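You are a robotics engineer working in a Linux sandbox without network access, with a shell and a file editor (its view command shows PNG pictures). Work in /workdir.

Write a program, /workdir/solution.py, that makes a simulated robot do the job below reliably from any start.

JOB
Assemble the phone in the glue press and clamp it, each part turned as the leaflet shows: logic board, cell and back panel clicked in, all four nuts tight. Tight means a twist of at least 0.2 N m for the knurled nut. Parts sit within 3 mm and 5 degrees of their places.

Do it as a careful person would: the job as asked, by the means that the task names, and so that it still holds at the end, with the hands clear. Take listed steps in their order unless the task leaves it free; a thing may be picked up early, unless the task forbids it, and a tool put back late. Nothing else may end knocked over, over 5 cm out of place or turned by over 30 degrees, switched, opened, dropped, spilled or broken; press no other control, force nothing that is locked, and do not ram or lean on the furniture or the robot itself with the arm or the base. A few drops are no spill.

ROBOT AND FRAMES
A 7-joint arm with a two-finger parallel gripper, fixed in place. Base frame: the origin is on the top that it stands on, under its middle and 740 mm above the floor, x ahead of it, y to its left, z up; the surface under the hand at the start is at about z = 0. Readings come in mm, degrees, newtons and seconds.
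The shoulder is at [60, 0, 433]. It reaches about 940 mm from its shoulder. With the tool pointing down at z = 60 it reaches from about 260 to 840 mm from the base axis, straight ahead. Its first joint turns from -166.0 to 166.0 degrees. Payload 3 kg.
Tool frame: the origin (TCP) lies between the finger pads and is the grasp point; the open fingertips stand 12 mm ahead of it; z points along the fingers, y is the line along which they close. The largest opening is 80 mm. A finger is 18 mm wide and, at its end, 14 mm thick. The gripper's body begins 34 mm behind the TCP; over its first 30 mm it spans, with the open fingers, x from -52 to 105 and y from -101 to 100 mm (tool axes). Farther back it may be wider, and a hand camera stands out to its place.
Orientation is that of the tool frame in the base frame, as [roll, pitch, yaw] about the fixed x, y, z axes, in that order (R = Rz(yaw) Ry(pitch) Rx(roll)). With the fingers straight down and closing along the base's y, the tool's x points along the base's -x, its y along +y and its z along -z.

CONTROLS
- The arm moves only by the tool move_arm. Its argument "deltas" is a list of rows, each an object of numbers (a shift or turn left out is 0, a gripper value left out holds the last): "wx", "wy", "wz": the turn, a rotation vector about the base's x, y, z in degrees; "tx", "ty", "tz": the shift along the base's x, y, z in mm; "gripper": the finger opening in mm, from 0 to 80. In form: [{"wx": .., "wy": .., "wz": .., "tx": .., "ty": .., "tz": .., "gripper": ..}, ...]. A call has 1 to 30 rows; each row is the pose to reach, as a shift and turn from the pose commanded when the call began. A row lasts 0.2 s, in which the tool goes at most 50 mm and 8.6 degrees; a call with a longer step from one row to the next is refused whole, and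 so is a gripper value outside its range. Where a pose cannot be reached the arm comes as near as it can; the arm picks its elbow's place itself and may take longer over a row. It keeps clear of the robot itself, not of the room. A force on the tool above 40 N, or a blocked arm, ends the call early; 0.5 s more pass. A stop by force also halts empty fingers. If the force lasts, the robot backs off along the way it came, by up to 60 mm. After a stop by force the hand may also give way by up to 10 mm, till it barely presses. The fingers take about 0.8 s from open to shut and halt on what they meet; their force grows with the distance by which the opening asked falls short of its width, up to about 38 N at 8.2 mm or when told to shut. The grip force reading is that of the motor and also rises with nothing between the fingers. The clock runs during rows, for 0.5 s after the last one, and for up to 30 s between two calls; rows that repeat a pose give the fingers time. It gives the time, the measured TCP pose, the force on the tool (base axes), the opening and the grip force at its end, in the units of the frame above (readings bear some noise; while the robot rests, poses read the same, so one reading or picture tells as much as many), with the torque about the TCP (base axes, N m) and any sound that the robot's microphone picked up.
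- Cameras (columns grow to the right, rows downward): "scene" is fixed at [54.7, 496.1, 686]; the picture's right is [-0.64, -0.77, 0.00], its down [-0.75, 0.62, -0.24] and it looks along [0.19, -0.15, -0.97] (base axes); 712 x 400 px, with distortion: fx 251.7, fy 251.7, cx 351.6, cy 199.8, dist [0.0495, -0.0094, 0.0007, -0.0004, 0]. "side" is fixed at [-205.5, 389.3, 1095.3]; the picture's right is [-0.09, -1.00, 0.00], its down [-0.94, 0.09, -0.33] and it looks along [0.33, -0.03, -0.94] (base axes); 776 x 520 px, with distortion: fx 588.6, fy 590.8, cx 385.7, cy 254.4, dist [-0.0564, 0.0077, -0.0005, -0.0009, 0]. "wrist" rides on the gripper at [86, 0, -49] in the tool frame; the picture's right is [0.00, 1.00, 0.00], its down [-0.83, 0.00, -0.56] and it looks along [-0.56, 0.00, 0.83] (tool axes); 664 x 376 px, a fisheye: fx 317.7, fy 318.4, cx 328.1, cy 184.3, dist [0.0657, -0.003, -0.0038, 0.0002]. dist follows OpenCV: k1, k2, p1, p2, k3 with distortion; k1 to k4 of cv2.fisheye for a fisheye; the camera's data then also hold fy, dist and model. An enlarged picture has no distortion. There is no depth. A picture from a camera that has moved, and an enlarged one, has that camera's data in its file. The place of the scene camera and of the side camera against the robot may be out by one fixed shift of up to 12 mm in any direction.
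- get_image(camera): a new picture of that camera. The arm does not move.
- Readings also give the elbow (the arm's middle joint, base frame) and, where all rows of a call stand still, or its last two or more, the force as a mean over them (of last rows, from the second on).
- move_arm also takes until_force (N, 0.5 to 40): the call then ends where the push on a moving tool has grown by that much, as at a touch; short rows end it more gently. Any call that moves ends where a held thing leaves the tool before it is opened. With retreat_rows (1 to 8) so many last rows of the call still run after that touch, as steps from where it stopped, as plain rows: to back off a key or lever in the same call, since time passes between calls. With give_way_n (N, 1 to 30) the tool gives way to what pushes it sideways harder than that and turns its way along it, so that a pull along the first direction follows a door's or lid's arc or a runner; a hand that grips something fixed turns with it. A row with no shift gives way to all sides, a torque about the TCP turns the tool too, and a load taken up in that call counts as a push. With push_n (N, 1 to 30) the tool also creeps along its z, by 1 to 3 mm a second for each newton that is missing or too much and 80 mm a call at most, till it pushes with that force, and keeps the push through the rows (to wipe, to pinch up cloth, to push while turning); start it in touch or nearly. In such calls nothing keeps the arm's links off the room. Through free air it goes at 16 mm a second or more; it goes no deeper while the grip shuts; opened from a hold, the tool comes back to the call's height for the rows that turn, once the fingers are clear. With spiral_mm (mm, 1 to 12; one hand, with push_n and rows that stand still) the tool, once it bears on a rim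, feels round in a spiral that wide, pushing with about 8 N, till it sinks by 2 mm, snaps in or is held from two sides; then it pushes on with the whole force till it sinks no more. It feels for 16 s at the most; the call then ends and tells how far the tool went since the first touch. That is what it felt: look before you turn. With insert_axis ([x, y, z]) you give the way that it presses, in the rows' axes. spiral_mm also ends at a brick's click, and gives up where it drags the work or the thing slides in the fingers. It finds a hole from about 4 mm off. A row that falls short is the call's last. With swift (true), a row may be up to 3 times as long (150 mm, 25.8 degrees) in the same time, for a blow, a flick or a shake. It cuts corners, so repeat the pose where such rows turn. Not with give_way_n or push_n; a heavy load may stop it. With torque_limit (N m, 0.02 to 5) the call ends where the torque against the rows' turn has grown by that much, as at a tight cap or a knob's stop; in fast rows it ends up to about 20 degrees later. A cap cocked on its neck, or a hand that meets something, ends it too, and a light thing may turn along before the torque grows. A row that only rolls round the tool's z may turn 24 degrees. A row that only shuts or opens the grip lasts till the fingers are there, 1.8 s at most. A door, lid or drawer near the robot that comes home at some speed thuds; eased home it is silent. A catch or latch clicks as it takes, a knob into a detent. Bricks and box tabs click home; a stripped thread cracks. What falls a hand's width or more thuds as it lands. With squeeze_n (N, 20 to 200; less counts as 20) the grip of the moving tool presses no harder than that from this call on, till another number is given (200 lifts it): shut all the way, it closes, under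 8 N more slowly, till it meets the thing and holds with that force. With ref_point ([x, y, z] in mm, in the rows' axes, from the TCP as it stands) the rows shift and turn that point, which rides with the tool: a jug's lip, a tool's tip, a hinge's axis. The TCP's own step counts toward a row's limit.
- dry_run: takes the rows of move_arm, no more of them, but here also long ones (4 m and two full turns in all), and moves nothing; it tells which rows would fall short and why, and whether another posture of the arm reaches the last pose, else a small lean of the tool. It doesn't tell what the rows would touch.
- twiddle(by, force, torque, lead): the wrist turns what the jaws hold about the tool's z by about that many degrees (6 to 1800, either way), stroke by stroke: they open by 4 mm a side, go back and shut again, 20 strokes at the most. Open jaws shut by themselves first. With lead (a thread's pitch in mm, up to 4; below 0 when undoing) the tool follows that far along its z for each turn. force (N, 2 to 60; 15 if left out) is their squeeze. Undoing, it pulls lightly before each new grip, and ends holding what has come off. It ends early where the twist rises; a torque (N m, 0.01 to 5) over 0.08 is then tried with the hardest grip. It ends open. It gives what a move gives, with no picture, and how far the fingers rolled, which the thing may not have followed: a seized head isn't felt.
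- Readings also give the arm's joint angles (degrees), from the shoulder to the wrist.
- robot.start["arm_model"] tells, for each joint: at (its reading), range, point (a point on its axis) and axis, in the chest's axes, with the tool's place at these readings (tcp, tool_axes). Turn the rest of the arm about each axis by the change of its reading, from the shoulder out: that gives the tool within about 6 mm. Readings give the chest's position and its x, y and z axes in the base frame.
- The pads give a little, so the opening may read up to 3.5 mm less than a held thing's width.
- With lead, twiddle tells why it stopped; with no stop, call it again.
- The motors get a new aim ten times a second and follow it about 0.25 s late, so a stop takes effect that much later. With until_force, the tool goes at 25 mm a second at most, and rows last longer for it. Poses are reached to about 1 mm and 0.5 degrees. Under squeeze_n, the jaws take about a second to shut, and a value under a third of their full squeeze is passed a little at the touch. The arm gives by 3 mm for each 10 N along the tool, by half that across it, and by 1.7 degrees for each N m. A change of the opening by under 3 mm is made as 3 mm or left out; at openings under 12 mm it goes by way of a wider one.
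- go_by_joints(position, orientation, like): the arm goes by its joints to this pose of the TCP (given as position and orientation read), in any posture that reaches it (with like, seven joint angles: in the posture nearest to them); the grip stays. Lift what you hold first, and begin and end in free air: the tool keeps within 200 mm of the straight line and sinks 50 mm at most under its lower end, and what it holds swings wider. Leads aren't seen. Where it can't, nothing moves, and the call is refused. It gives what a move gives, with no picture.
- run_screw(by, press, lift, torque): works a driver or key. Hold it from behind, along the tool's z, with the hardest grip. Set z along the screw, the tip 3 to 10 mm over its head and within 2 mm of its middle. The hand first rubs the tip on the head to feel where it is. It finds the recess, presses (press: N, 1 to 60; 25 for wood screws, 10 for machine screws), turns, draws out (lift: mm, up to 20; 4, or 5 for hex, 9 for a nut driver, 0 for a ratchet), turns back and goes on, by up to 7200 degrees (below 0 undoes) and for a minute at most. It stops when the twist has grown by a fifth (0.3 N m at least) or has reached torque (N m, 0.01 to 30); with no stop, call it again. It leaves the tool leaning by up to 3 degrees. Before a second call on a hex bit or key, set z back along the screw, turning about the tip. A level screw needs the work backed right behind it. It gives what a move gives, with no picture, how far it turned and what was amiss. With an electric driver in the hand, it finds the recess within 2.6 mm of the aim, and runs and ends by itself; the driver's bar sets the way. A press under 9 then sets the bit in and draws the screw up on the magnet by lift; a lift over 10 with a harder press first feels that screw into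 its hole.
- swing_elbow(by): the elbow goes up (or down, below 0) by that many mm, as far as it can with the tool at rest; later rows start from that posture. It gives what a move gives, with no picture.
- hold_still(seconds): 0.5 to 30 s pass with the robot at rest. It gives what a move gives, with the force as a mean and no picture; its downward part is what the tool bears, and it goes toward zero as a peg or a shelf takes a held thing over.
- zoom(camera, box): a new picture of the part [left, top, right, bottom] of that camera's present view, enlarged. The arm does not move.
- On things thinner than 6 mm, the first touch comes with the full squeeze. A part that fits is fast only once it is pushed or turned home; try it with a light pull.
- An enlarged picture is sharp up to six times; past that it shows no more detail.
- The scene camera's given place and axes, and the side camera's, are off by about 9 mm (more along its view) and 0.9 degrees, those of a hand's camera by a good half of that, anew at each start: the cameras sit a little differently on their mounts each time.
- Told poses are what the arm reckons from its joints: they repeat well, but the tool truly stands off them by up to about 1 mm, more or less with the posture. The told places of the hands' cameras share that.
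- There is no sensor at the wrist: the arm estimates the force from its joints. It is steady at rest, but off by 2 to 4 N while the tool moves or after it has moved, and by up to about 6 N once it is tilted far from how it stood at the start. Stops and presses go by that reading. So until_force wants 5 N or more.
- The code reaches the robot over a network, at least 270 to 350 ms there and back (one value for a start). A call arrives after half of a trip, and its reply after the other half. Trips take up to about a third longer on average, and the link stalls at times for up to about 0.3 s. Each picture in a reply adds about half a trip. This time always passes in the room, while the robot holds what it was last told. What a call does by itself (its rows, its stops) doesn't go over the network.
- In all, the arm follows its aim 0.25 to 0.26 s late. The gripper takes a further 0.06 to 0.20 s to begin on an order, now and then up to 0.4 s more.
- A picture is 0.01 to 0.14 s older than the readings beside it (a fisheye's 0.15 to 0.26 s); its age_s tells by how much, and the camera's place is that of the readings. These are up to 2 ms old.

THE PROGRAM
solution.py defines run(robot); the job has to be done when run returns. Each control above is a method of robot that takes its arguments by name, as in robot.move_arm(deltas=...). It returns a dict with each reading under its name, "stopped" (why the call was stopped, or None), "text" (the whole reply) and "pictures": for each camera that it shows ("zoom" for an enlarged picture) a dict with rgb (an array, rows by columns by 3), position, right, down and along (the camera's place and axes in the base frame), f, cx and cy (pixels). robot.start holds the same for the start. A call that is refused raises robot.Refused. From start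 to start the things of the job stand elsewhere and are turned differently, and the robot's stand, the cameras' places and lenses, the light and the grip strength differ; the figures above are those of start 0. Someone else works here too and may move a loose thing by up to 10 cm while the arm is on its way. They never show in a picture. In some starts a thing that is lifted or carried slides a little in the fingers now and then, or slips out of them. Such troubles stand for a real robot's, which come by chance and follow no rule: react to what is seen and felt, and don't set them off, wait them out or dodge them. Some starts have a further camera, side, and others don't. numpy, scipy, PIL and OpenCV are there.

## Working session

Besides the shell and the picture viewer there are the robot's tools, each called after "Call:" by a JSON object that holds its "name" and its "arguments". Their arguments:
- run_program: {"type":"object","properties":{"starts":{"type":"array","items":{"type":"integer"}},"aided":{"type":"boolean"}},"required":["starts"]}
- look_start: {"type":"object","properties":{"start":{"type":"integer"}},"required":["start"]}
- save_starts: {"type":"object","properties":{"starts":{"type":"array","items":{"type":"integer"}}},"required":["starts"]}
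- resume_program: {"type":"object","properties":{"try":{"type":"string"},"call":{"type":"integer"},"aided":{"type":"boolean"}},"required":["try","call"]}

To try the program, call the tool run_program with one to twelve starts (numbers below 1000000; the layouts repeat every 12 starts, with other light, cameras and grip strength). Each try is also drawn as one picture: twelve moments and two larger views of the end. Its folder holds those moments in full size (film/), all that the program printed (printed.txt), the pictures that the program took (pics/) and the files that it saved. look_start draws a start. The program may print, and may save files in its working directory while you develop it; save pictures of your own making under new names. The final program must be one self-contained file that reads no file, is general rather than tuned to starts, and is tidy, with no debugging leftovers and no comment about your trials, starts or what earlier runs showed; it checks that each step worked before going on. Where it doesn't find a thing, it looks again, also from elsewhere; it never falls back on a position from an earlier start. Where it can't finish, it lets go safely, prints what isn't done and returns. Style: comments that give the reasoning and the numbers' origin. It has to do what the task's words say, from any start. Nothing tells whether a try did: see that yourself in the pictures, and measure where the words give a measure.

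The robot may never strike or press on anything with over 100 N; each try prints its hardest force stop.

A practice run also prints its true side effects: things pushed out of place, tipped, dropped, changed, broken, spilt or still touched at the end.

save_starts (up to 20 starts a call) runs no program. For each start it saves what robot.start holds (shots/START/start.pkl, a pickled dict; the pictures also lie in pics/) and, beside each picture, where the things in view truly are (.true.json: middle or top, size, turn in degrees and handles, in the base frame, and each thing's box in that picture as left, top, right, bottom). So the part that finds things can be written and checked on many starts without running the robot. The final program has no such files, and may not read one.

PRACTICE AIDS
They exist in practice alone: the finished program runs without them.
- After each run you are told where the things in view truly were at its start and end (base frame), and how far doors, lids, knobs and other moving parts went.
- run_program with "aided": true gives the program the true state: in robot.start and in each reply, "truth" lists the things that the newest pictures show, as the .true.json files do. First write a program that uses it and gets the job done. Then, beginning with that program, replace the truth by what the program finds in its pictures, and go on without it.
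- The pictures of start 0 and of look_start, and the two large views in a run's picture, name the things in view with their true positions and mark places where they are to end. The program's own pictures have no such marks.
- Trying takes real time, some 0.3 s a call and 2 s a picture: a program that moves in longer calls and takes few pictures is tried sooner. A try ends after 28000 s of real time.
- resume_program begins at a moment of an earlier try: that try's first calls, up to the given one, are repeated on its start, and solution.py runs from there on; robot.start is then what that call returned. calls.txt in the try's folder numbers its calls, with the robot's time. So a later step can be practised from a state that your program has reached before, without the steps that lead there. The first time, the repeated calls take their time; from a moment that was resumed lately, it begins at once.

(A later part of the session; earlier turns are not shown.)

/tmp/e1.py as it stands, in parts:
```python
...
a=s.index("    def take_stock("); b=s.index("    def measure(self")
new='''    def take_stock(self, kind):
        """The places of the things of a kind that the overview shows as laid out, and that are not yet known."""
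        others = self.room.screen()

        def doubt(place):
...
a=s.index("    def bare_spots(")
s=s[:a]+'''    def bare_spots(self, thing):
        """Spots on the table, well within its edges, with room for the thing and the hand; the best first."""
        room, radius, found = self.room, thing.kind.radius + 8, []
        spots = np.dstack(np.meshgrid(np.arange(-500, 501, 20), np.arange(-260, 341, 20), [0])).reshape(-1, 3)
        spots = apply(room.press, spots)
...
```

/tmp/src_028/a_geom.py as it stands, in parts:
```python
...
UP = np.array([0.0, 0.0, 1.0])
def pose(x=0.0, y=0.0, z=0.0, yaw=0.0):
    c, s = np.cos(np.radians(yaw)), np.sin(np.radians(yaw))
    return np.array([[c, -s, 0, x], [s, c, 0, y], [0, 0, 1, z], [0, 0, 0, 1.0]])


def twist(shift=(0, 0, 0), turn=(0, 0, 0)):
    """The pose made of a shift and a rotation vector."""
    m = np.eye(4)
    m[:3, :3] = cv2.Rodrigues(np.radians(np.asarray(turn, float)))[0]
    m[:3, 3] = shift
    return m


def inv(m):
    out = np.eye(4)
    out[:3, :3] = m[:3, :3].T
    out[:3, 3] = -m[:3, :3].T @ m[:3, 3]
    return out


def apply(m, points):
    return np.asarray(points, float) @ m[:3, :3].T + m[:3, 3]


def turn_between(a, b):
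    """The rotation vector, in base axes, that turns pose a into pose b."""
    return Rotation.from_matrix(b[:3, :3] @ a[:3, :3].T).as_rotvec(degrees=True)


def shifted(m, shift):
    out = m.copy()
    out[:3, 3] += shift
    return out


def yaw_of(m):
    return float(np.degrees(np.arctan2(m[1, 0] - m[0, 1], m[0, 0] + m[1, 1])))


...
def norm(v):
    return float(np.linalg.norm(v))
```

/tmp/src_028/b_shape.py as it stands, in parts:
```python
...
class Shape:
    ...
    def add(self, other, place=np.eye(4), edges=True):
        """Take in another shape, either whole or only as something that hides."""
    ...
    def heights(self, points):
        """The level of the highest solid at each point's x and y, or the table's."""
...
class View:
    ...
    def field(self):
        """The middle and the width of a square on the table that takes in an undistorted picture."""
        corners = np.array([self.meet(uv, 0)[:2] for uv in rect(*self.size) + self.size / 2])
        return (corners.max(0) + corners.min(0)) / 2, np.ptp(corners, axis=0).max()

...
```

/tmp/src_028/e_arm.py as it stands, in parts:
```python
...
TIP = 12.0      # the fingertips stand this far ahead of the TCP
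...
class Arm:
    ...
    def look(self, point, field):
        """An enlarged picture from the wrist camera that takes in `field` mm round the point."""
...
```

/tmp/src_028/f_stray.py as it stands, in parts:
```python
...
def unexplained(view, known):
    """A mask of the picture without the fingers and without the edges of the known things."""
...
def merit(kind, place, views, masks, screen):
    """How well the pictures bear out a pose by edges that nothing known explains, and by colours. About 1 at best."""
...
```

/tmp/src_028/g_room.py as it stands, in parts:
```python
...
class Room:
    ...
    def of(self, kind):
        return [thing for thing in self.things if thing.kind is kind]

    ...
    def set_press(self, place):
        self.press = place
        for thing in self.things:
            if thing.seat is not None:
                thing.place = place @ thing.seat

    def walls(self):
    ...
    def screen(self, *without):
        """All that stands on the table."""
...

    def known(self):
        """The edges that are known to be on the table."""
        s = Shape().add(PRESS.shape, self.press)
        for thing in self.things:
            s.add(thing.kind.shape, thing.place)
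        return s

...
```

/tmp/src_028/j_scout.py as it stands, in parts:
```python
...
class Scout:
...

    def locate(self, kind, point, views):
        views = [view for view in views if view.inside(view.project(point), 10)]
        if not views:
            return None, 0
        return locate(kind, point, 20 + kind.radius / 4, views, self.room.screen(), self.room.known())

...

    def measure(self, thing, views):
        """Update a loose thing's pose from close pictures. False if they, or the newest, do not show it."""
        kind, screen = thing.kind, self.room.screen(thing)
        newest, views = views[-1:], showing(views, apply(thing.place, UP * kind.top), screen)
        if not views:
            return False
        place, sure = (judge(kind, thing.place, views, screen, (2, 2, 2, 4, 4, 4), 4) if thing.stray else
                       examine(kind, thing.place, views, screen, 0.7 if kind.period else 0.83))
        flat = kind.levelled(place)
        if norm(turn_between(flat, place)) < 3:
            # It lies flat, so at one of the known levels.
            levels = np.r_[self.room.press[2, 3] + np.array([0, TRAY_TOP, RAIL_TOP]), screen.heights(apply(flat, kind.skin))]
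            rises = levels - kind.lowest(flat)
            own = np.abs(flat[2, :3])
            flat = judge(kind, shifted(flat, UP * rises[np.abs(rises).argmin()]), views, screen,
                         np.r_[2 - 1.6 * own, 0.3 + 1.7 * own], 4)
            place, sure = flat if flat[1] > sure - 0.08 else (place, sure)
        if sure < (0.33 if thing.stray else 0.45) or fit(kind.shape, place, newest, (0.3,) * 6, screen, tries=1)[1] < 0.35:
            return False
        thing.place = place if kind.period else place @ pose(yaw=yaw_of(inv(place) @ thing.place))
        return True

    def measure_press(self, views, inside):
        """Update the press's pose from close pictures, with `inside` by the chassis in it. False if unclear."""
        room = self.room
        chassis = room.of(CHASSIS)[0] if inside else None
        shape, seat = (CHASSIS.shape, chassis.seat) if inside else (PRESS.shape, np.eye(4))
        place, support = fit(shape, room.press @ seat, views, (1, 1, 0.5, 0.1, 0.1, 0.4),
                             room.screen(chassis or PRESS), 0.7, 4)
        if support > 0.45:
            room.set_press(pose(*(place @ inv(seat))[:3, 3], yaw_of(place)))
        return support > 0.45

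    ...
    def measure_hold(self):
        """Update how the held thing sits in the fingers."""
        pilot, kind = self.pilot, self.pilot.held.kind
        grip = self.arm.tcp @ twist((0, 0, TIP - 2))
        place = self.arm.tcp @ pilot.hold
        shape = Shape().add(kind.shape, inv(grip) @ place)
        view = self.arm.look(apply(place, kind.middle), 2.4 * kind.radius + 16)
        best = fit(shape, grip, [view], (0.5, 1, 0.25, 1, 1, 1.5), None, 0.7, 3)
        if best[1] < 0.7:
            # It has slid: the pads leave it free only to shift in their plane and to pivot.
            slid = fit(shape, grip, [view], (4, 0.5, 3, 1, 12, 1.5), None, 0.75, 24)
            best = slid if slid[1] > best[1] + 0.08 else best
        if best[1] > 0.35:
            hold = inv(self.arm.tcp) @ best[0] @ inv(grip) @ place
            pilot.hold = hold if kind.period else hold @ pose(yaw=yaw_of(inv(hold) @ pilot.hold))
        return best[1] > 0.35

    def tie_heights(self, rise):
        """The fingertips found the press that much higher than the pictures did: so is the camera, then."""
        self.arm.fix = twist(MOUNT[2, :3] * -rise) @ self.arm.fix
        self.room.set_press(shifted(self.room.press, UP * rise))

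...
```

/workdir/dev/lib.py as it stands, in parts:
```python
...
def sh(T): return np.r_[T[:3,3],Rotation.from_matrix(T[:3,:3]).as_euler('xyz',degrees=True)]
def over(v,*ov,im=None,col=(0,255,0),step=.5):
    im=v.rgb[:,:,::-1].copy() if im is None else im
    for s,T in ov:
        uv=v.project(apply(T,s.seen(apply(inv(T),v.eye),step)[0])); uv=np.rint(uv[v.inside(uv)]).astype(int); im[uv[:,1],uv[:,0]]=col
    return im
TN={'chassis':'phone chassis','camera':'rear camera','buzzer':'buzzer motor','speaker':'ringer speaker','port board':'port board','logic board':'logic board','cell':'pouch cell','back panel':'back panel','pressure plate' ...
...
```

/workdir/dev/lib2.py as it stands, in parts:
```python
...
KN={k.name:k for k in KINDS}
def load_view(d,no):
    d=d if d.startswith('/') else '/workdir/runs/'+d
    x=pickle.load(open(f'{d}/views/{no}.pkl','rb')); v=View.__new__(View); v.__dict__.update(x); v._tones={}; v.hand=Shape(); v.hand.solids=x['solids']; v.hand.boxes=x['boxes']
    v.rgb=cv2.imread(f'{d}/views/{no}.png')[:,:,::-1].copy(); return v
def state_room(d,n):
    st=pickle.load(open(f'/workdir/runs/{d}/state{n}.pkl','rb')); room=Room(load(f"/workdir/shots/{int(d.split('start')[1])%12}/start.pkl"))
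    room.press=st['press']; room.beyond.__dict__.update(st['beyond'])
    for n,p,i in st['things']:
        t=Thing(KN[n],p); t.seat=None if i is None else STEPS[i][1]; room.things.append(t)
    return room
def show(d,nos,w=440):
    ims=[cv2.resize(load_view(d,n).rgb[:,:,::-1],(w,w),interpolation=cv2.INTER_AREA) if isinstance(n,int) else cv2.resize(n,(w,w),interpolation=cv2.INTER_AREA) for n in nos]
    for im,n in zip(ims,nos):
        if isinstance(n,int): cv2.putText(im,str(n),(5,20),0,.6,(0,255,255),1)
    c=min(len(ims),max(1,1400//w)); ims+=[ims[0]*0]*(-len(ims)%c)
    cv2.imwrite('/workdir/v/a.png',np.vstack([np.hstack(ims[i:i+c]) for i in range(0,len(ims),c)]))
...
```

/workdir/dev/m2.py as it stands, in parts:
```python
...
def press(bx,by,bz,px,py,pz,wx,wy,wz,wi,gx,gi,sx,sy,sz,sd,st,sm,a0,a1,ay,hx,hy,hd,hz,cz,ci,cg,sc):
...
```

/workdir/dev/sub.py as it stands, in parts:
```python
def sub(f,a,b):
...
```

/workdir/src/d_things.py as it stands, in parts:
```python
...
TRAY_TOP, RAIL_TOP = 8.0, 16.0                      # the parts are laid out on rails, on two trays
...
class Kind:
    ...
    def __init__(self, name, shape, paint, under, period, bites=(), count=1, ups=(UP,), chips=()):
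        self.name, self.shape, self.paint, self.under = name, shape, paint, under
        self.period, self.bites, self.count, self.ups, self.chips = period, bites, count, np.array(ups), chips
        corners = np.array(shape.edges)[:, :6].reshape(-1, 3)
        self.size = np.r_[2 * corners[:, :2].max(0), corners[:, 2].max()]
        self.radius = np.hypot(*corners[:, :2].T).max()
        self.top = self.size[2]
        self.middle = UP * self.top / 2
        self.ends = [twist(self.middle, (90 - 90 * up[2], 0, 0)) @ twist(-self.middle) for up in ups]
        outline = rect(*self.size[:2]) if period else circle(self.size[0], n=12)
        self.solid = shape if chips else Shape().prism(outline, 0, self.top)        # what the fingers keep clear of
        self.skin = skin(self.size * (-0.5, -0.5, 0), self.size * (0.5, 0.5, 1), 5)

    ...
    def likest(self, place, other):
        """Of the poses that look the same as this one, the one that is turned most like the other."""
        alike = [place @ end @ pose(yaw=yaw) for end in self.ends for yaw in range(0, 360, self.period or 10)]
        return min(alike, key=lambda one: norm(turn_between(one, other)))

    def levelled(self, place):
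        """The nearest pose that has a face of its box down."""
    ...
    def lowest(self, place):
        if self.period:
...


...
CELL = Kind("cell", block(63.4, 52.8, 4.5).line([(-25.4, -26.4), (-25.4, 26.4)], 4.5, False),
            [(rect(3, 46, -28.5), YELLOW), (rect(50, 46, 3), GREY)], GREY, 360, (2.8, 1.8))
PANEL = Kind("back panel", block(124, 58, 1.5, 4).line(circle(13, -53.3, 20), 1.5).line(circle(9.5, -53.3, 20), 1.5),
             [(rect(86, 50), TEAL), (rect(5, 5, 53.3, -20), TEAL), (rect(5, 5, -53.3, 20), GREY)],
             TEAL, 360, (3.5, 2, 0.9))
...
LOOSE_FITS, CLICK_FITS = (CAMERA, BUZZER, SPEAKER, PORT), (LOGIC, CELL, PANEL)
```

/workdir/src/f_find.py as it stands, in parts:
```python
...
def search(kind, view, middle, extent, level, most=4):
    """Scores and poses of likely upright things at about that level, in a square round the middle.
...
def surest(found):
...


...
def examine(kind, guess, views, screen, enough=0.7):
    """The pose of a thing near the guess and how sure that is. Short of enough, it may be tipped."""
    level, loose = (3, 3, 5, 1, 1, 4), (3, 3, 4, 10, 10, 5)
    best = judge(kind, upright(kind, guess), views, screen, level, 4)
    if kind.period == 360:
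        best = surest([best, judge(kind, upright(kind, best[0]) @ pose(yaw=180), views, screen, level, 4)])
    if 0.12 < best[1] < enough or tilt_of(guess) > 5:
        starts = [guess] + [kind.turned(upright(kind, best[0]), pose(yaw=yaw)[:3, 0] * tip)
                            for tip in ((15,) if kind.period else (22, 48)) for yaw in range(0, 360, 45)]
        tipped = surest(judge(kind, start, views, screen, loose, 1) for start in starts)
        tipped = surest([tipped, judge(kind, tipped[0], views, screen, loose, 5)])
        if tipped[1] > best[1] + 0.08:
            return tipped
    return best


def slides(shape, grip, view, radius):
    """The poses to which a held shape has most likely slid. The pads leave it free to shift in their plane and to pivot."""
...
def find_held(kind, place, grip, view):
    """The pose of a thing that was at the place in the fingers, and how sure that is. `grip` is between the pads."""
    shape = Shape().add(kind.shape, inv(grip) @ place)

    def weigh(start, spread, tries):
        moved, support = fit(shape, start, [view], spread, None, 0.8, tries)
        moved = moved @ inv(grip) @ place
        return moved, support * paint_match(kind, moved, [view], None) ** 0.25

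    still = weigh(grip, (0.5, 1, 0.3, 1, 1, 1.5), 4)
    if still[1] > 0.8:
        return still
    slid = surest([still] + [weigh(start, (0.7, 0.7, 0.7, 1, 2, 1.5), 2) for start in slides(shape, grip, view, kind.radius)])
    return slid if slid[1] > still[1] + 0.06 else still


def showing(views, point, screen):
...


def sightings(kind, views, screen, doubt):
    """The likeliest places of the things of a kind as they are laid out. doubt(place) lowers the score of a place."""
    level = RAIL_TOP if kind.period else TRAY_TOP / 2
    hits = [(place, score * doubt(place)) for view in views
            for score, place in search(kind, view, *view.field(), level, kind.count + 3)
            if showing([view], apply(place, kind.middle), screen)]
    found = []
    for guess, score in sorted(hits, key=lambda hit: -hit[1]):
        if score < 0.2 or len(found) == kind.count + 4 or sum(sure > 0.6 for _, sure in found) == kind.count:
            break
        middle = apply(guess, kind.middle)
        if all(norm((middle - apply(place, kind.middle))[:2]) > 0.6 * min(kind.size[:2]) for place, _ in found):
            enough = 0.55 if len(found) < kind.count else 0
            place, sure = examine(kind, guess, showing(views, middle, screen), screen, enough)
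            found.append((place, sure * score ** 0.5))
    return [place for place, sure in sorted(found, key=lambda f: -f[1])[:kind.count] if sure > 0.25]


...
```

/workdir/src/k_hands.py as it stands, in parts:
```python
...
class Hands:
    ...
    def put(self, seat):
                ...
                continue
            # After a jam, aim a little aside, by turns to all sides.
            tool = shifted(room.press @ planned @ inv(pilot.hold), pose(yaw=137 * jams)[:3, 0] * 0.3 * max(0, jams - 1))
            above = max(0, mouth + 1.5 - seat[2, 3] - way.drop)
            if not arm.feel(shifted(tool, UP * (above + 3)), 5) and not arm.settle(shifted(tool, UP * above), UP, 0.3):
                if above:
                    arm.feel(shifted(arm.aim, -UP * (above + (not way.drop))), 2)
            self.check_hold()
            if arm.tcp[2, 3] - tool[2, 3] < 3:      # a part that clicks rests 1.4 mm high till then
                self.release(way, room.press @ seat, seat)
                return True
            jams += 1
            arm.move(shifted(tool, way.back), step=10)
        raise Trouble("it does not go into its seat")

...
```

```bash
cd /workdir && python3 - <<'E'
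exec(open('dev/sub.py').read())
f='src/g_room.py'
sub(f,'''    def known(self):''','''    def known(self, *without):''')
sub(f,'''        for thing in self.things:
            s.add(thing.kind.shape, thing.place)
''','''        for thing in self.things:
            if thing not in without:
                s.add(thing.kind.shape, thing.place)
''')
f='src/j_scout.py'
sub(f,'''    def locate(self, kind, point, views):''','''    def locate(self, kind, point, views, *without):''')
sub(f,'''views, self.room.screen(), self.room.known())''','''views,
                      self.room.screen(*without), self.room.known(*without))''')
sub(f,'''        flat = kind.levelled(place)
''','''        if sure < 0.7 and len(views) > 1:
            # Lettering, glare or a neighbour may have trapped the fit, so search afresh.
            found, worth = self.locate(kind, thing.middle, views, thing)
            if worth > 0.3:
                found = judge(kind, kind.likest(found, thing.place), views, screen, (1, 1, 1, 2, 2, 2), 2)
                place, sure = found if found[1] > sure + 0.08 else (place, sure)
        flat = kind.levelled(place)
''')
s=open(f).read(); a=s.index('        grip = self.arm.tcp @ twist((0, 0, TIP - 2))'); b=s.index('    def tie_heights')
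s=s[:a]+'''        place = self.arm.tcp @ pilot.hold
        view = self.arm.look(apply(place, kind.middle), 2.4 * kind.radius + 16)
        place, sure = find_held(kind, place, self.arm.tcp @ twist((0, 0, TIP - 2)), view)
        if sure > 0.35:
            hold = inv(self.arm.tcp) @ place
            pilot.hold = hold if kind.period else hold @ pose(yaw=yaw_of(inv(hold) @ pilot.hold))
        return sure > 0.35

'''+s[b:]
open(f,'w').write(s)
f='src/k_hands.py'
sub(f,'''            if arm.tcp[2, 3] - tool[2, 3] < 3:      # a part that clicks rests 1.4 mm high till then
''','''            # A part that clicks rests up to 2.7 mm high till then. A nut beside its stud hangs on it 2.9 mm high.
            if arm.tcp[2, 3] - tool[2, 3] < (3.5 if thing.kind in CLICK_FITS else 2):
''')
E
cat > dev/t29.py <<'E'
import sys; A=sys.argv[1:]
exec(open('/workdir/dev/lib2.py').read())
import collections,types
R=collections.defaultdict(list)
for d in sorted(glob.glob(f'/workdir/runs/028*'))[int(A[0])::2]:
    dd=d.split('/')[-1]; room=None
    for l in open(d+'/log.txt'):
        b=l[12:].strip()
        if b.startswith('== '): st=int(l[:4]); room=state_room(dd,st); sc=Scout(types.SimpleNamespace(arm=None,room=room)); thing=None
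        if b.startswith('take ') and 'raised' not in b: kind=KN[b[5:]]
        if b.startswith(('grasp','!','seek')) and 'snap' not in b: room=None
        m=re.match(r'measure -> (\w+) \[(.*?)\] \[(.*?)\].*sure (\S+)',b)
        if m and room:
            x=np.array(m[3].split(),float); V=[load_view(dd,int(n)) for n in m[2].split(',')]
            thing=thing or min((t for t in room.of(kind) if t.seat is None),key=lambda t:norm(t.place[:3,3]-x[:3]))
            S=[]; j0=judge; t0=time.time()
            def judge(*a): r=j0(*a); S.append(r[1]); return r
            ok=sc.measure(thing,V); judge=j0
            if len(V)>1: R[kind.name].append((max(S,default=0),float(m[4]),time.time()-t0))
            if str(ok)!=m[1] or norm(thing.place[:3,3]-x[:3])>2 and len(V)>1 or time.time()-t0>3:
                print(dd,kind.name,m[2],ok,m[1],sh(thing.place),x,f'{max(S,default=0):.2f}',m[4],f'{time.time()-t0:.0f}s',[(t['centre'],t['tilt']) for t in V[-1].truth if t['name']==TN[kind.name] and norm(t['centre']-thing.middle)<25],flush=True)
for k in R: a=np.array(R[k]); print(k,np.percentile(a[:,0],[0,20,50]),np.percentile(a[:,1],[0,20,50]),a[:,2].mean().round(1))
E
(OMP_NUM_THREADS=1 python3 dev/t29.py 0 > /tmp/o0 2>&1 & OMP_NUM_THREADS=1 python3 dev/t29.py 1 > /tmp/o1 2>&1; wait); cut -c1-220 /tmp/o0 /tmp/o1
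```

```text
028_start36 speaker 141, 143 True True [150.68 671.19  16.46  -0.86   0.13 -77.06] [150.67 671.32  16.43  -0.81   0.06 -77.02] 0.66 0.65 5s [([151.0, 671.0, 18.0], 0)]
028_start36 port board 177, 179 True True [168.88 614.38  16.93  -0.21  -0.35 -77.58] [168.94 614.31  16.94  -0.28  -0.18 -77.01] 0.63 0.60 7s [([169.0, 614.0, 18.0], 0)]
028_start38 speaker 149, 151 True True [ 680.72 -219.34   16.46   -0.48    0.38 -173.17] [ 680.67 -219.03   16.83   -0.57    0.37 -173.11] 0.70 0.69 5s [([681.0, -219.0, 18.0], 0)]
028_start38 logic board 219, 221 True True [ 744.47 -161.91   16.5    -0.26   -0.1  -173.15] [ 744.47 -161.98   16.38   -0.34    0.11 -173.04] 0.62 0.52 7s [([745.0, -162.0, 18.0], 0)]
028_start46 buzzer 101, 103 True True [ 632.95 -112.68   16.23    0.28   -0.1   177.36] [ 632.93 -112.74   15.96    0.39   -0.08  177.31] 0.69 0.74 6s [([633.0, -112.0, 18.0], 0)]
chassis [0.94 0.95 0.95] [0.94 0.95 0.95] 0.6
camera [0.83 0.88 0.89] [0.82 0.87 0.88] 0.2
buzzer [0.69 0.75 0.8 ] [0.72 0.73 0.74] 1.3
speaker [0.66 0.76 0.89] [0.65 0.74 0.9 ] 1.3
port board [0.63 0.77 0.81] [0.6  0.73 0.75] 1.7
logic board [0.62 0.77 0.79] [0.52 0.65 0.71] 1.6
cell [0.83 0.84 0.86] [0.83 0.84 0.86] 0.3
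back panel [0.88 0.9  0.91] [0.88 0.9  0.91] 0.2
pressure plate [0.86 0.98 0.99] [0.86 0.98 0.99] 0.1
sleeve [0.74 0.78 0.83] [0.74 0.78 0.83] 0.7
bar [0.84 0.91 0.93] [0.84 0.91 0.93] 0.1
nut [0.75 0.78 0.8 ] [0.68 0.74 0.76] 1.3
028_start37 buzzer 102, 104 True True [ 566.28  322.25   15.65   -0.01   -0.14 -138.16] [ 566.39  322.34   15.51    0.18    0.14 -138.03] 0.69 0.66 6s [([567.0, 323.0, 18.0], 0)]
028_start37 cell 239, 241 True False [ 728.63  448.68   15.63   -0.17   -0.31 -137.96] [722.85 444.03  16.24   0.57   0.37  41.98] 0.87 0.30 6s [([729.0, 448.0, 18.0], 0)]
028_start37 cell 241 True False [ 728.58  448.95   15.77   -0.02   -0.24 -138.01] [722.85 444.03  16.24   0.57   0.37  41.98] 0.96 0.32 0s [([729.0, 448.0, 18.0], 0)]
028_start41 buzzer 115, 117 True True [ 577.77  288.28   16.12   -0.5    -0.08 -114.08] [ 579.56  287.63   14.65   -0.08    0.07 -114.26] 0.80 0.77 0s [([578.0, 289.0, 18.0], 0)]
028_start43 cell 293, 296 True True [246.7  232.18  -0.55   0.14   0.92 -92.86] [246.7  232.18  -0.55   0.14   0.92 -92.86] 0.63 0.63 4s [([245.0, 236.0, 18.0], 0)]
028_start43 cell 293, 296, 298 True True [246.7  231.81  -1.18   0.79   0.23 -93.04] [246.7  231.81  -1.18   0.79   0.23 -93.04] 0.53 0.53 7s [([245.0, 236.0, 18.0], 0)]
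028_start43 cell 296, 298, 301 True True [244.8  235.51  16.16   0.03   0.62 -92.94] [246.68 232.83   3.78   4.3    1.38 -92.46] 0.86 0.51 12s [([245.0, 236.0, 18.0], 0)]
028_start43 back panel 363, 366, 368 True True [377.58 203.1   16.28   0.12   0.04 -93.12] [376.85 190.06  16.2   -0.23   0.02  86.91] 0.96 0.62 8s [([378.0, 203.0, 17.0], 0)]
028_start47 buzzer 113, 115 True True [ 487.49  342.17   16.15    0.25    0.22 -134.98] [ 487.47  342.14   16.09    0.24    0.17 -134.95] 0.64 0.68 7s [([488.0, 342.0, 18.0], 0)]
028_start47 nut 514, 517 True True [ 275.45 -288.1     2.72  -15.17   -1.   -137.71] [ 275.24 -288.09    3.59  -15.42   -1.61 -138.9 ] 0.79 0.77 4s [([276.0, -290.0, 8.0], 15)]
chassis [0.97 0.97 0.98] [0.97 0.97 0.98] 0.6
camera [0.85 0.9  0.92] [0.81 0.89 0.9 ] 0.5
buzzer [0.64 0.69 0.75] [0.66 0.68 0.74] 2.4
speaker [0.82 0.85 0.89] [0.79 0.86 0.92] 0.2
port board [0.77 0.8  0.82] [0.68 0.71 0.77] 0.7
logic board [0.72 0.79 0.82] [0.64 0.67 0.72] 0.5
cell [0.53 0.72 0.87] [0.3  0.52 0.74] 3.8
back panel [0.72 0.86 0.94] [0.62 0.74 0.93] 1.4
pressure plate [0.95 0.99 0.99] [0.95 0.99 0.99] 0.1
sleeve [0.84 0.85 0.87] [0.84 0.85 0.87] 0.1
bar [0.77 0.91 0.93] [0.77 0.91 0.93] 0.1
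nut [0.73 0.79 0.81] [0.63 0.73 0.77] 1.4
```

```bash
cd /workdir && awk '$1>=360 && $1<=392' runs/028_start43/log.txt | cut -c1-170; cat > dev/t28.py <<'E'
exec(open('/workdir/dev/lib2.py').read())
d='028_start43'
room=state_room(d,290); t=room.of(CELL)[0]
V=[load_view(d,n) for n in (293,296)]; scr=room.screen(t); kn=room.known(t)
T=judge(CELL,pose(244.2,235.6,16,-93),V,scr,(1,1,1,1,1,1),1); print(sh(T[0]),T[1])
masks=[unexplained(v,kn) for v in V]
print(merit(CELL,T[0],V,masks,scr))
_f=fit
def fit(s,g,*a):
    r=_f(s,g,*a); print(sh(g).round(),sh(r[0]).round(),round(r[1],2)); return r
r=locate(CELL,np.array([246.7,232,1.]),30,V,scr,kn); print(sh(r[0]),r[1])
E
python3 dev/t28.py
```

```text
 360    699 clicks -> True 
 360    699 == done cell in its place real 1056 cpu 146
 360    699 take back panel
 360    699  way_to_take -> cost 0.8 lean 0 drop 0.0 q [ 30  40   0 151   0 -11 -57] w 58.00 [ 12.  -1.  10. 180.   0.   0.] 
 363    705  measure -> True [363] [376.95 189.94  16.42   0.03  -0.08  86.88] sup[0.73, 0.73, 0.73]/4 sure 0.73  
 363    705  way_to_take -> cost 0.8 lean 0 drop 0.0 q [ 32  39   0 149   0  -9 -55] w 58.00 [ 12.   1.  10. 180.   0. 180.] 
 366    709  measure -> True [363, 366] [376.89 189.91  16.27  -0.24  -0.05  86.92] sup[0.69, 0.72, 0.72]/4 sure 0.72  
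 368    712  measure -> True [363, 366, 368] [376.85 190.06  16.2   -0.23   0.02  86.91] sup[0.62, 0.62, 0.49]/14 sure 0.62  [4s]
 373    724  settle -> False [ 0.08 -0.    0.21] [0.04 0.32 0.09] 
 375    728  grasp -> gap 56.80 58.00 31.40 
 375    728 put
 375    728  way_to_put -> cost 0.5 lean 0 drop 0.0 q [-51  39   0 165   0 -24  39] 
 379    734  measure_hold -> True [379] [-0.06  0.31  0.67 -0.21  0.09  0.28] sup[0.61, 0.61]/2 sure 0.00
 380    734  measure_press -> True [377, 380] [ 230.38 -199.9     0.38  -89.77] sup[0.93]/1 sure 0.00 
 390    750  settle -> False [-0.09 -0.24 -0.04] [-0.08  0.23 -0.04] 
 391    752  . move_arm  along as the tool got  [ 230.4 -212.3   37.2] [ 0.6 -0.5  1.2] gap 56.80
 392    753  . move_arm  along as the tool got  [ 230.4 -212.1   37.1] [ 0.  -0.5  5.6] gap 56.80
[244.51 235.08  16.39  -0.57   1.05 -93.2 ] 0.9807555903596324
1.1095543261606589
[253. 227.   1.  41. -21. -90.] [253. 226.  -3.  37. -27. -89.] 0.39
[249. 230.   1.  27. -38. -99.] [248. 229.   2.  25. -37. -96.] 0.31
[ 248.  232.    4. -153.  -38.  -94.] [ 247.  231.    5. -152.  -34.  -94.] 0.43
[248. 232.   4. 153.  38.  86.] [248. 232.   6. 152.  34.  86.] 0.44
[ 250.  229.    4. -139.  -21.  -87.] [ 250.  228.    1. -143.  -27.  -89.] 0.43
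[249. 227.   1. -27.  38.  81.] [248. 223.  -6. -19.  38.  83.] 0.29
[249. 236.  18.  16. -16. -92.] [247. 233.  12.  22.  -8. -93.] 0.41
[249. 225.   5. 180.   0. -90.] [ 246.  225.    3. -180.   -2.  -93.] 0.69
[249. 225.   5. 180.   0.  90.] [ 246.  225.    3. -180.    2.   87.] 0.69
[250. 229.   4. 139.  21.  93.] [250. 228.   1. 143.  27.  91.] 0.44
[ 251.  225.    5. -157.    0.  -82.] [ 251.  222.    0. -162.   -2.  -82.] 0.32
[251. 225.   5. 158.   0.  98.] [251. 222.   1. 162.   2.  98.] 0.31
[248. 234.  25. 164.  16.  88.] [247. 235.  24. 157.   8.  87.] 0.36
[ 248.  237.   31. -164.  -16.  -92.] [ 248.  236.   30. -159.   -5.  -92.] 0.43
[249. 233.  24. -16.  16.  88.] [250. 236.  28. -22.   5.  88.] 0.38
[253. 227.   4. -41.  21.  90.] [252. 228.   3. -42.  20.  90.] 0.3
[249. 228.   9.   0.   0.  90.] [246. 225.  -0.   0.   1.  87.] 0.6
[249. 230.   1.   0. -22. -90.] [248. 231.   4.  13. -25. -91.] 0.34
[ 249.  234.   25. -180.    0.  -98.] [ 245.  235.   13. -171.  -21.  -96.] 0.63
[246. 230.   4. 180.  45.  90.] [ 245.  227.   -2. -180.   32.   87.] 0.55
[246. 233.   9.   9. -21. -96.] [246. 232.   7.   8. -13. -95.] 0.54
[246. 233.   9.  -9.  21.  84.] [246. 233.   9.  -9.  23.  84.] 0.59
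[245. 235.  13. 171.  21.  84.] [246. 235.  11. 171.  25.  83.] 0.66
[246. 233.   9.   9. -21. -96.] [246. 232.   7.   8. -13. -95.] 0.54
[246. 233.   9.  -9.  21.  84.] [246. 233.   9.  -9.  23.  84.] 0.59
[245. 235.  13. 171.  21.  84.] [246. 235.  11. 171.  25.  83.] 0.66
[ 245.31  234.75   13.49 -171.31  -20.81  -95.92] 0.32308036212813346
```

```bash
cd /workdir && awk '$1>=391 && $1<=480' runs/028_start43/log.txt | cut -c1-170 | grep -v "way_to\|settle" | head -50; cat > dev/t28.py <<'E'
exec(open('/workdir/dev/lib2.py').read())
d='028_start43'; ims=[]
for n in (363,366,368):
    v=load_view(d,n); im=over(v,(PANEL.shape,pose(376.9,190,16.3,86.9)),col=(0,0,255)); ims.append(im)
show(d,ims+[379,380],460)
E
python3 dev/t28.py
```

```text
 391    752  . move_arm  along as the tool got  [ 230.4 -212.3   37.2] [ 0.6 -0.5  1.2] gap 56.80
 392    753  . move_arm  along as the tool got  [ 230.4 -212.1   37.1] [ 0.  -0.5  5.6] gap 56.80
 395    756  measure_hold -> True [395] [ 0.37  0.49  0.13  0.33 -1.56 -0.76] sup[0.57, 0.64]/2 sure 0.00
 396    756  measure_press -> True [377, 396] [ 230.4  -199.83    0.26  -89.8 ] sup[0.92]/1 sure 0.00 
 401    766  . move_arm  along as the tool got  [ 230.8 -211.9   37.2] [ 0.  -0.9  2.6] gap 56.80
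 402    768  . move_arm  along as the tool got  [ 230.7 -212.    37.3] [-0.3  0.6  3. ] gap 56.80
 403    769  ! move_arm stopped in row 5: the held thing left the tool; the commanded pose is now the measured one  [ 230.1 -211.2   75.6] [-0.8  0.1  0.9] gap 46.90
 403    769 ! put raised Trouble('it has slipped out of the fingers')
 405    773 seek back panel [ 229.88 -199.18   66.26]
 409    778  locate -> [407, 409] [ 230. -199.   39.] [ 229. -212.   28.] t3 merit 0.49 TRUE [ 230 -211   28] t3 y91 [8s]
 409    778 seek -> FOUND [ 229. -212.   28.] 3 TRUE [ 230 -211   28] t3 y91 sup[0.96, 0.96, 0.85]/26 sure 0.00 [8s]
 409    778 take back panel
 412    793  measure -> True [412] [ 228.72 -211.52   27.21    0.76    3.1    91.21] sup[0.75, 0.71]/2 sure 0.74 TRUE [ 230 -211   28] t3 y91 
 414    795  measure -> True [412, 414] [ 229.01 -211.58   27.61    0.61    3.61   91.67] sup[0.77, 0.79]/2 sure 0.75 TRUE [ 230 -211   28] t3 y91 
 427    815  ! grasp raised Trouble('the fingers met something beside it')
 427    815 ! take raised Trouble('the fingers met something beside it')
 429    818 seek back panel [ 229.01 -211.58   27.61]
 433    825  locate -> [431, 433] [ 229. -212.   28.] [ 229. -211.   28.] t3 merit 0.60 TRUE [ 230 -211   28] t3 y91 [10s]
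 433    825 seek -> FOUND [ 229. -211.   28.] 3 TRUE [ 230 -211   28] t3 y91 sup[0.94, 0.94, 0.83]/26 sure 0.00 [11s]
 433    825 take back panel
 436    840  measure -> True [436] [ 228.78 -211.55   28.19   -0.02    3.03   91.46] sup[0.98, 0.98]/2 sure 0.96 TRUE [ 230 -211   28] t3 y91 
 438    842  measure -> True [436, 438] [ 228.97 -211.37   27.81    0.34    3.38   91.62] sup[0.97, 0.97]/2 sure 0.95 TRUE [ 230 -211   28] t3 y91 
 446    857  grasp -> gap 56.80 58.00 30.60 
 446    857 put
 450    864  measure_hold -> True [450] [ 0.07 -1.42 -0.21 -0.18 -0.16  0.62] sup[0.72]/1 sure 0.00
 451    864  measure_press -> True [448, 451] [ 230.26 -200.36    0.24  -89.74] sup[0.85]/1 sure 0.00 
 458    876  . move_arm  along as the tool got  [ 230.6 -194.9   35.6] [2.2 0.9 0.3] gap 56.80
 459    877  . move_arm  along as the tool got  [ 230.7 -194.9   35.7] [1.7 0.9 1.8] gap 56.80
 462    880  measure_hold -> True [462] [ 0.   -0.44  0.01  0.22  0.26 -0.34] sup[0.86]/1 sure 0.00
 463    880  measure_press -> True [448, 463] [ 230.31 -200.36    0.36  -89.76] sup[0.87]/1 sure 0.00 
 474    897  . move_arm  along as the tool got  [ 230.6 -194.6   35.5] [-0.1 -0.4  0.6] gap 56.80
 475    899  . move_arm  along as the tool got  [ 230.6 -194.6   35.5] [-0.2 -0.1  1.5] gap 56.80
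 478    902  measure_hold -> True [478] [-0.04  0.08 -0.    0.12 -0.16 -0.11] sup[0.83]/1 sure 0.00
 479    902  measure_press -> True [448, 479] [ 230.34 -200.48    0.33  -89.77] sup[0.88]/1 sure 0.00 
```

View /workdir/v/a.png

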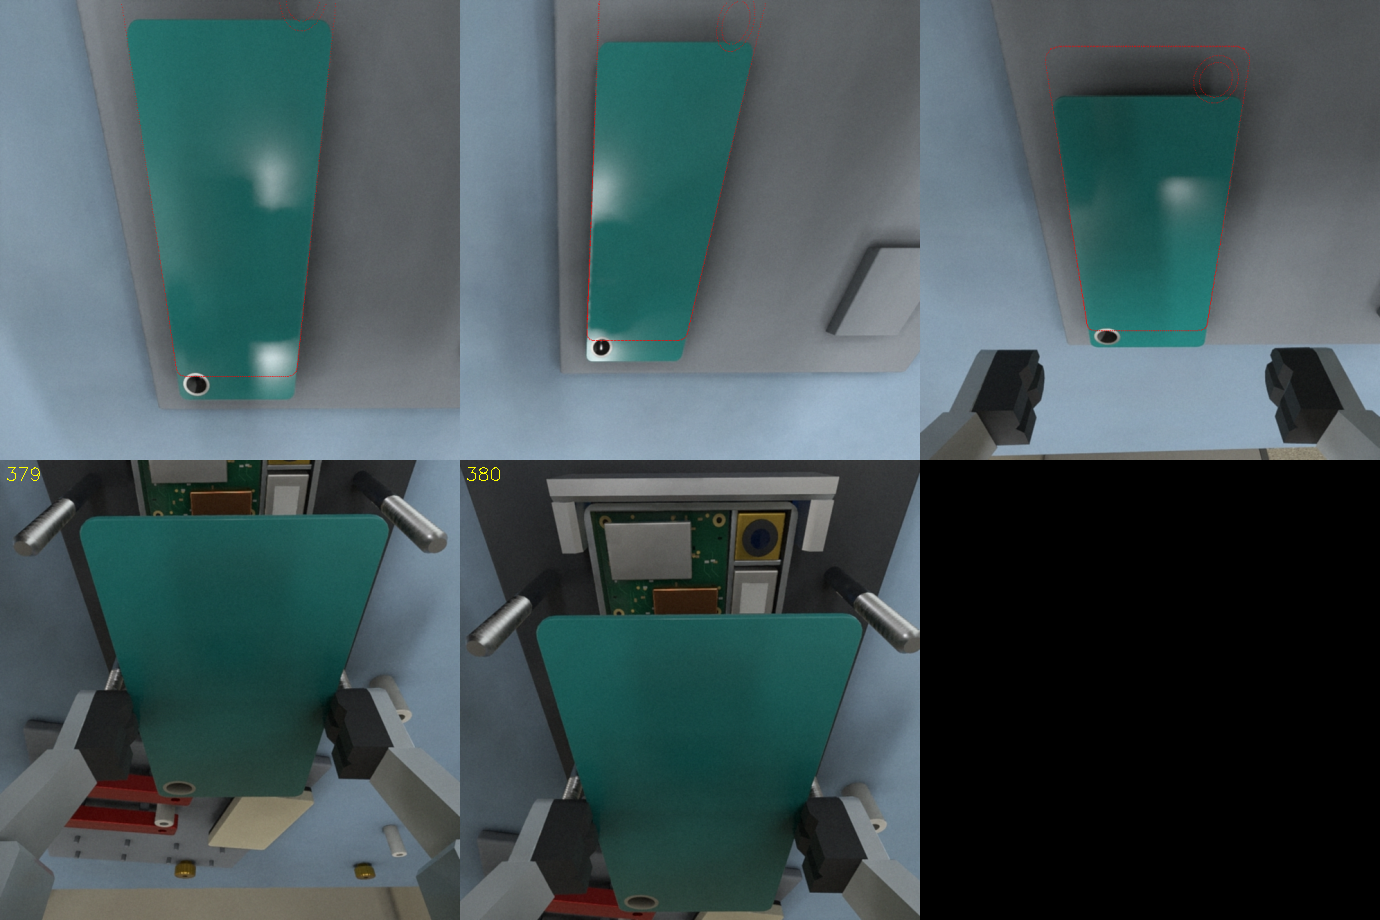

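```bash
cd /workdir && python3 - <<'E'
exec(open('dev/sub.py').read())
f='src/j_scout.py'
s=open(f).read(); a=s.index('    def measure(self'); b=s.index('    def measure_press')
s=s[:a]+'''    def measure(self, thing, views):
        """Update a loose thing's pose from close pictures. False if they, or the newest, do not show it."""
        kind, screen = thing.kind, self.room.screen(thing)
        newest, views = views[-1:], showing(views, apply(thing.place, UP * kind.top), screen)
        if not views:
            return False
        best = (judge(kind, thing.place, views, screen, (2, 2, 2, 4, 4, 4), 4) if thing.stray else
                examine(kind, thing.place, views, screen, 0.7 if kind.period else 0.83))
        # A right pose is mostly surer than 0.8. Lettering, glare or two long edges can trap the fit at a wrong one.
        if best[1] < 0.82 and not thing.stray:
            for _, guess in search(kind, views[-1], thing.middle, 2 * kind.radius + 40, kind.level, 2):
                best = better(best, examine(kind, guess, views, screen, 0), 0.04)
        if best[1] < 0.7 and len(views) > 1:
            guess, worth = self.locate(kind, thing.middle, views, thing)
            if worth > 0.3:
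                best = better(best, judge(kind, kind.likest(guess, thing.place), views, screen, (1, 1, 1, 2, 2, 2), 2))
        flat = kind.levelled(best[0])
        if norm(turn_between(flat, best[0])) < 3:
            # It lies flat, so at one of the known levels.
            levels = np.r_[self.room.press[2, 3] + (0, TRAY_TOP, RAIL_TOP), screen.heights(apply(flat, kind.skin))]
            rises, own = levels - kind.lowest(flat), np.abs(flat[2, :3])
            best = better(judge(kind, shifted(flat, UP * rises[np.abs(rises).argmin()]), views, screen,
                                np.r_[2 - 1.6 * own, 0.3 + 1.7 * own], 4), best)
        place, sure = best
        if sure < (0.33 if thing.stray else 0.45) or fit(kind.shape, place, newest, (0.3,) * 6, screen, 0)[1] < 0.35:
            return False
        thing.place = kind.likest(place, thing.place)
        return True

'''+s[b:]
open(f,'w').write(s)
sub(f,'''            hold = inv(self.arm.tcp) @ place
            pilot.hold = hold if kind.period else hold @ pose(yaw=yaw_of(inv(hold) @ pilot.hold))
''','''            pilot.hold = kind.likest(inv(self.arm.tcp) @ place, pilot.hold)
''')
f='src/d_things.py'
sub(f,'''        alike = [place @ end @ pose(yaw=yaw) for end in self.ends for yaw in range(0, 360, self.period or 10)]
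        return min(alike, key=lambda one: norm(turn_between(one, other)))
''','''        alike = [place @ end @ pose(yaw=yaw) for end in self.ends
                 for yaw in (range(0, 360, self.period) if self.period else [yaw_of(inv(place @ end) @ other)])]
        return min(alike, key=lambda one: norm(turn_between(one, other)))
''')
sub(f,'''        self.middle = UP * self.top / 2
''','''        self.middle = UP * self.top / 2
        self.level = RAIL_TOP if period else TRAY_TOP / 2       # as laid out; round things stand on or beside a tray
''')
f='src/f_find.py'
sub(f,'''    level = RAIL_TOP if kind.period else TRAY_TOP / 2
''','')
sub(f,'*view.field(), level, kind.count','*view.field(), kind.level, kind.count')
sub(f,'''def judge(''','''def better(first, second, margin=0.08):
    """The second finding if it is clearly the surer one, else the first."""
    return second if second[1] > first[1] + margin else first


def judge(''')
sub(f,'''        tipped = surest([tipped, judge(kind, tipped[0], views, screen, loose, 5)])
        if tipped[1] > best[1] + 0.08:
            return tipped
    return best
''','''        best = better(best, surest([tipped, judge(kind, tipped[0], views, screen, loose, 5)]))
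    return best
''')
sub(f,'''    slid = surest([still] + [weigh(start, (0.7, 0.7, 0.7, 1, 2, 1.5), 2) for start in slides(shape, grip, view, kind.radius)])
    return slid if slid[1] > still[1] + 0.06 else still
''','''    slid = [weigh(start, (0.7, 0.7, 0.7, 1, 2, 1.5), 2) for start in slides(shape, grip, view, kind.radius)]
    return better(still, surest(slid + [still]), 0.06)
''')
sub('src/j_scout.py','levels = np.r_[self.room.press[2, 3] + (0, TRAY_TOP, RAIL_TOP), screen.heights(apply(flat, kind.skin))]','levels = np.r_[self.room.press[2, 3] + np.r_[0, TRAY_TOP, RAIL_TOP], screen.heights(apply(flat, kind.skin))]')
E
(OMP_NUM_THREADS=1 python3 dev/t29.py 0 > /tmp/o0 2>&1 & OMP_NUM_THREADS=1 python3 dev/t29.py 1 > /tmp/o1 2>&1; wait); cut -c1-220 /tmp/o0 /tmp/o1
```

```text
028_start36 speaker 141, 143 True True [150.68 671.19  16.46  -0.86   0.13 -77.06] [150.67 671.32  16.43  -0.81   0.06 -77.02] 0.66 0.65 9s [([151.0, 671.0, 18.0], 0)]
028_start36 port board 177, 179 True True [168.88 614.38  16.93  -0.21  -0.35 -77.58] [168.94 614.31  16.94  -0.28  -0.18 -77.01] 0.63 0.60 10s [([169.0, 614.0, 18.0], 0)]
028_start36 nut 515, 518, 520 True True [432.44 -68.46   0.8   -0.1   -0.11 -91.76] [432.37 -68.43   1.24   0.14  -0.11 -91.76] 0.77 0.74 5s []
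028_start38 speaker 149, 151 True True [ 680.72 -219.34   16.46   -0.48    0.38 -173.17] [ 680.67 -219.03   16.83   -0.57    0.37 -173.11] 0.70 0.69 6s [([681.0, -219.0, 18.0], 0)]
028_start38 logic board 219, 221 True True [ 744.47 -161.91   16.5    -0.26   -0.1  -173.15] [ 744.47 -161.98   16.38   -0.34    0.11 -173.04] 0.62 0.52 10s [([745.0, -162.0, 18.0], 0)]
028_start40 port board 159, 161 True True [ 605.34 -264.89   16.02   -0.18   -0.04 -159.62] [ 605.25 -264.93   16.08   -0.18   -0.08 -159.44] 0.77 0.73 3s [([606.0, -263.0, 18.0], 0)]
028_start46 buzzer 101, 103 True True [ 632.95 -112.68   16.23    0.28   -0.1   177.36] [ 632.93 -112.74   15.96    0.39   -0.08  177.31] 0.69 0.74 9s [([633.0, -112.0, 18.0], 0)]
028_start46 nut 520, 523, 525 True True [  -8.35 -437.73    1.12   -0.07   -0.23 -178.47] [  -8.38 -437.65    1.52   -0.06   -0.19 -178.47] 0.78 0.74 4s []
chassis [0.94 0.95 0.95] [0.94 0.95 0.95] 0.7
camera [0.83 0.88 0.89] [0.82 0.87 0.88] 0.3
buzzer [0.69 0.75 0.8 ] [0.72 0.73 0.74] 2.3
speaker [0.66 0.76 0.89] [0.65 0.74 0.9 ] 2.1
port board [0.63 0.77 0.81] [0.6  0.73 0.75] 3.1
logic board [0.62 0.77 0.79] [0.52 0.65 0.71] 2.8
cell [0.83 0.84 0.86] [0.83 0.84 0.86] 0.5
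back panel [0.88 0.9  0.91] [0.88 0.9  0.91] 0.3
pressure plate [0.86 0.98 0.99] [0.86 0.98 0.99] 0.1
sleeve [0.74 0.78 0.83] [0.74 0.78 0.83] 1.0
bar [0.84 0.91 0.93] [0.84 0.91 0.93] 0.1
nut [0.75 0.78 0.8 ] [0.68 0.74 0.76] 2.1
028_start37 buzzer 102, 104 True True [ 566.28  322.25   15.65   -0.01   -0.14 -138.16] [ 566.39  322.34   15.51    0.18    0.14 -138.03] 0.69 0.66 10s [([567.0, 323.0, 18.0], 0)]
028_start37 cell 239 True False [ 729.14  448.53   14.78   -0.02   -0.73 -138.11] [722.85 444.03  16.24   0.57   0.37  41.98] 0.83 0.32 2s [([729.0, 448.0, 18.0], 0)]
028_start37 cell 239, 241 True False [ 728.7   448.74   15.62   -0.18   -0.29 -137.93] [722.85 444.03  16.24   0.57   0.37  41.98] 0.84 0.30 0s [([729.0, 448.0, 18.0], 0)]
028_start37 cell 241 True False [ 728.58  448.95   15.77   -0.02   -0.24 -138.01] [722.85 444.03  16.24   0.57   0.37  41.98] 0.96 0.32 0s [([729.0, 448.0, 18.0], 0)]
028_start37 nut 794, 796 True True [ 180.09  111.63    0.27    0.02    0.05 -139.27] [ 180.05  111.68    0.76    0.02    0.   -139.27] 0.80 0.78 3s []
028_start39 nut 505, 507 True True [ 283.14  153.8     0.73    0.04   -0.05 -133.87] [ 283.09  153.94    1.1     0.1    -0.11 -133.87] 0.77 0.70 3s []
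028_start41 buzzer 115, 117 True True [ 577.77  288.28   16.12   -0.5    -0.08 -114.08] [ 579.56  287.63   14.65   -0.08    0.07 -114.26] 0.80 0.77 1s [([578.0, 289.0, 18.0], 0)]
028_start43 cell 293, 296 True True [244.51 235.07  16.39  -0.41   0.97 -93.17] [246.7  232.18  -0.55   0.14   0.92 -92.86] 0.98 0.63 0s [([245.0, 236.0, 18.0], 0)]
028_start43 cell 293, 296, 298 True True [244.57 235.28  16.37  -0.19   0.93 -93.04] [246.7  231.81  -1.18   0.79   0.23 -93.04] 0.85 0.53 1s [([245.0, 236.0, 18.0], 0)]
028_start43 cell 296, 298, 301 True True [244.8  235.51  16.16   0.03   0.62 -92.94] [246.68 232.83   3.78   4.3    1.38 -92.46] 0.86 0.51 1s [([245.0, 236.0, 18.0], 0)]
028_start43 back panel 363, 366 True True [377.62 203.02  16.26   0.09   0.08 -93.12] [376.89 189.91  16.27  -0.24  -0.05  86.92] 0.97 0.72 0s [([378.0, 203.0, 17.0], 0)]
028_start43 back panel 363, 366, 368 True True [377.58 203.1   16.28   0.12   0.05 -93.12] [376.85 190.06  16.2   -0.23   0.02  86.91] 0.96 0.62 0s [([378.0, 203.0, 17.0], 0)]
028_start45 nut 617, 619 True True [  70.15 -455.1     0.63   -0.13   -0.09 -179.55] [  70.15 -454.86    1.1     0.12   -0.09 -179.55] 0.80 0.75 3s []
028_start47 buzzer 113, 115 True True [ 487.49  342.17   16.15    0.25    0.22 -134.98] [ 487.47  342.14   16.09    0.24    0.17 -134.95] 0.64 0.68 8s [([488.0, 342.0, 18.0], 0)]
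028_start47 nut 514, 517 True True [ 275.43 -288.09    2.77  -15.24   -0.99 -137.7 ] [ 275.24 -288.09    3.59  -15.42   -1.61 -138.9 ] 0.81 0.77 5s [([276.0, -290.0, 8.0], 15)]
chassis [0.97 0.97 0.98] [0.97 0.97 0.98] 0.7
camera [0.85 0.9  0.92] [0.81 0.89 0.9 ] 0.6
buzzer [0.64 0.69 0.75] [0.66 0.68 0.74] 3.8
speaker [0.82 0.85 0.89] [0.79 0.86 0.92] 0.3
port board [0.77 0.8  0.82] [0.68 0.71 0.77] 1.7
logic board [0.72 0.8  0.82] [0.64 0.67 0.72] 1.5
cell [0.84 0.85 0.87] [0.3  0.52 0.74] 0.5
back panel [0.84 0.93 0.95] [0.62 0.74 0.93] 0.3
pressure plate [0.95 0.99 0.99] [0.95 0.99 0.99] 0.1
sleeve [0.84 0.85 0.87] [0.84 0.85 0.87] 0.2
bar [0.78 0.91 0.93] [0.77 0.91 0.93] 0.2
nut [0.73 0.79 0.81] [0.63 0.73 0.77] 2.1
```

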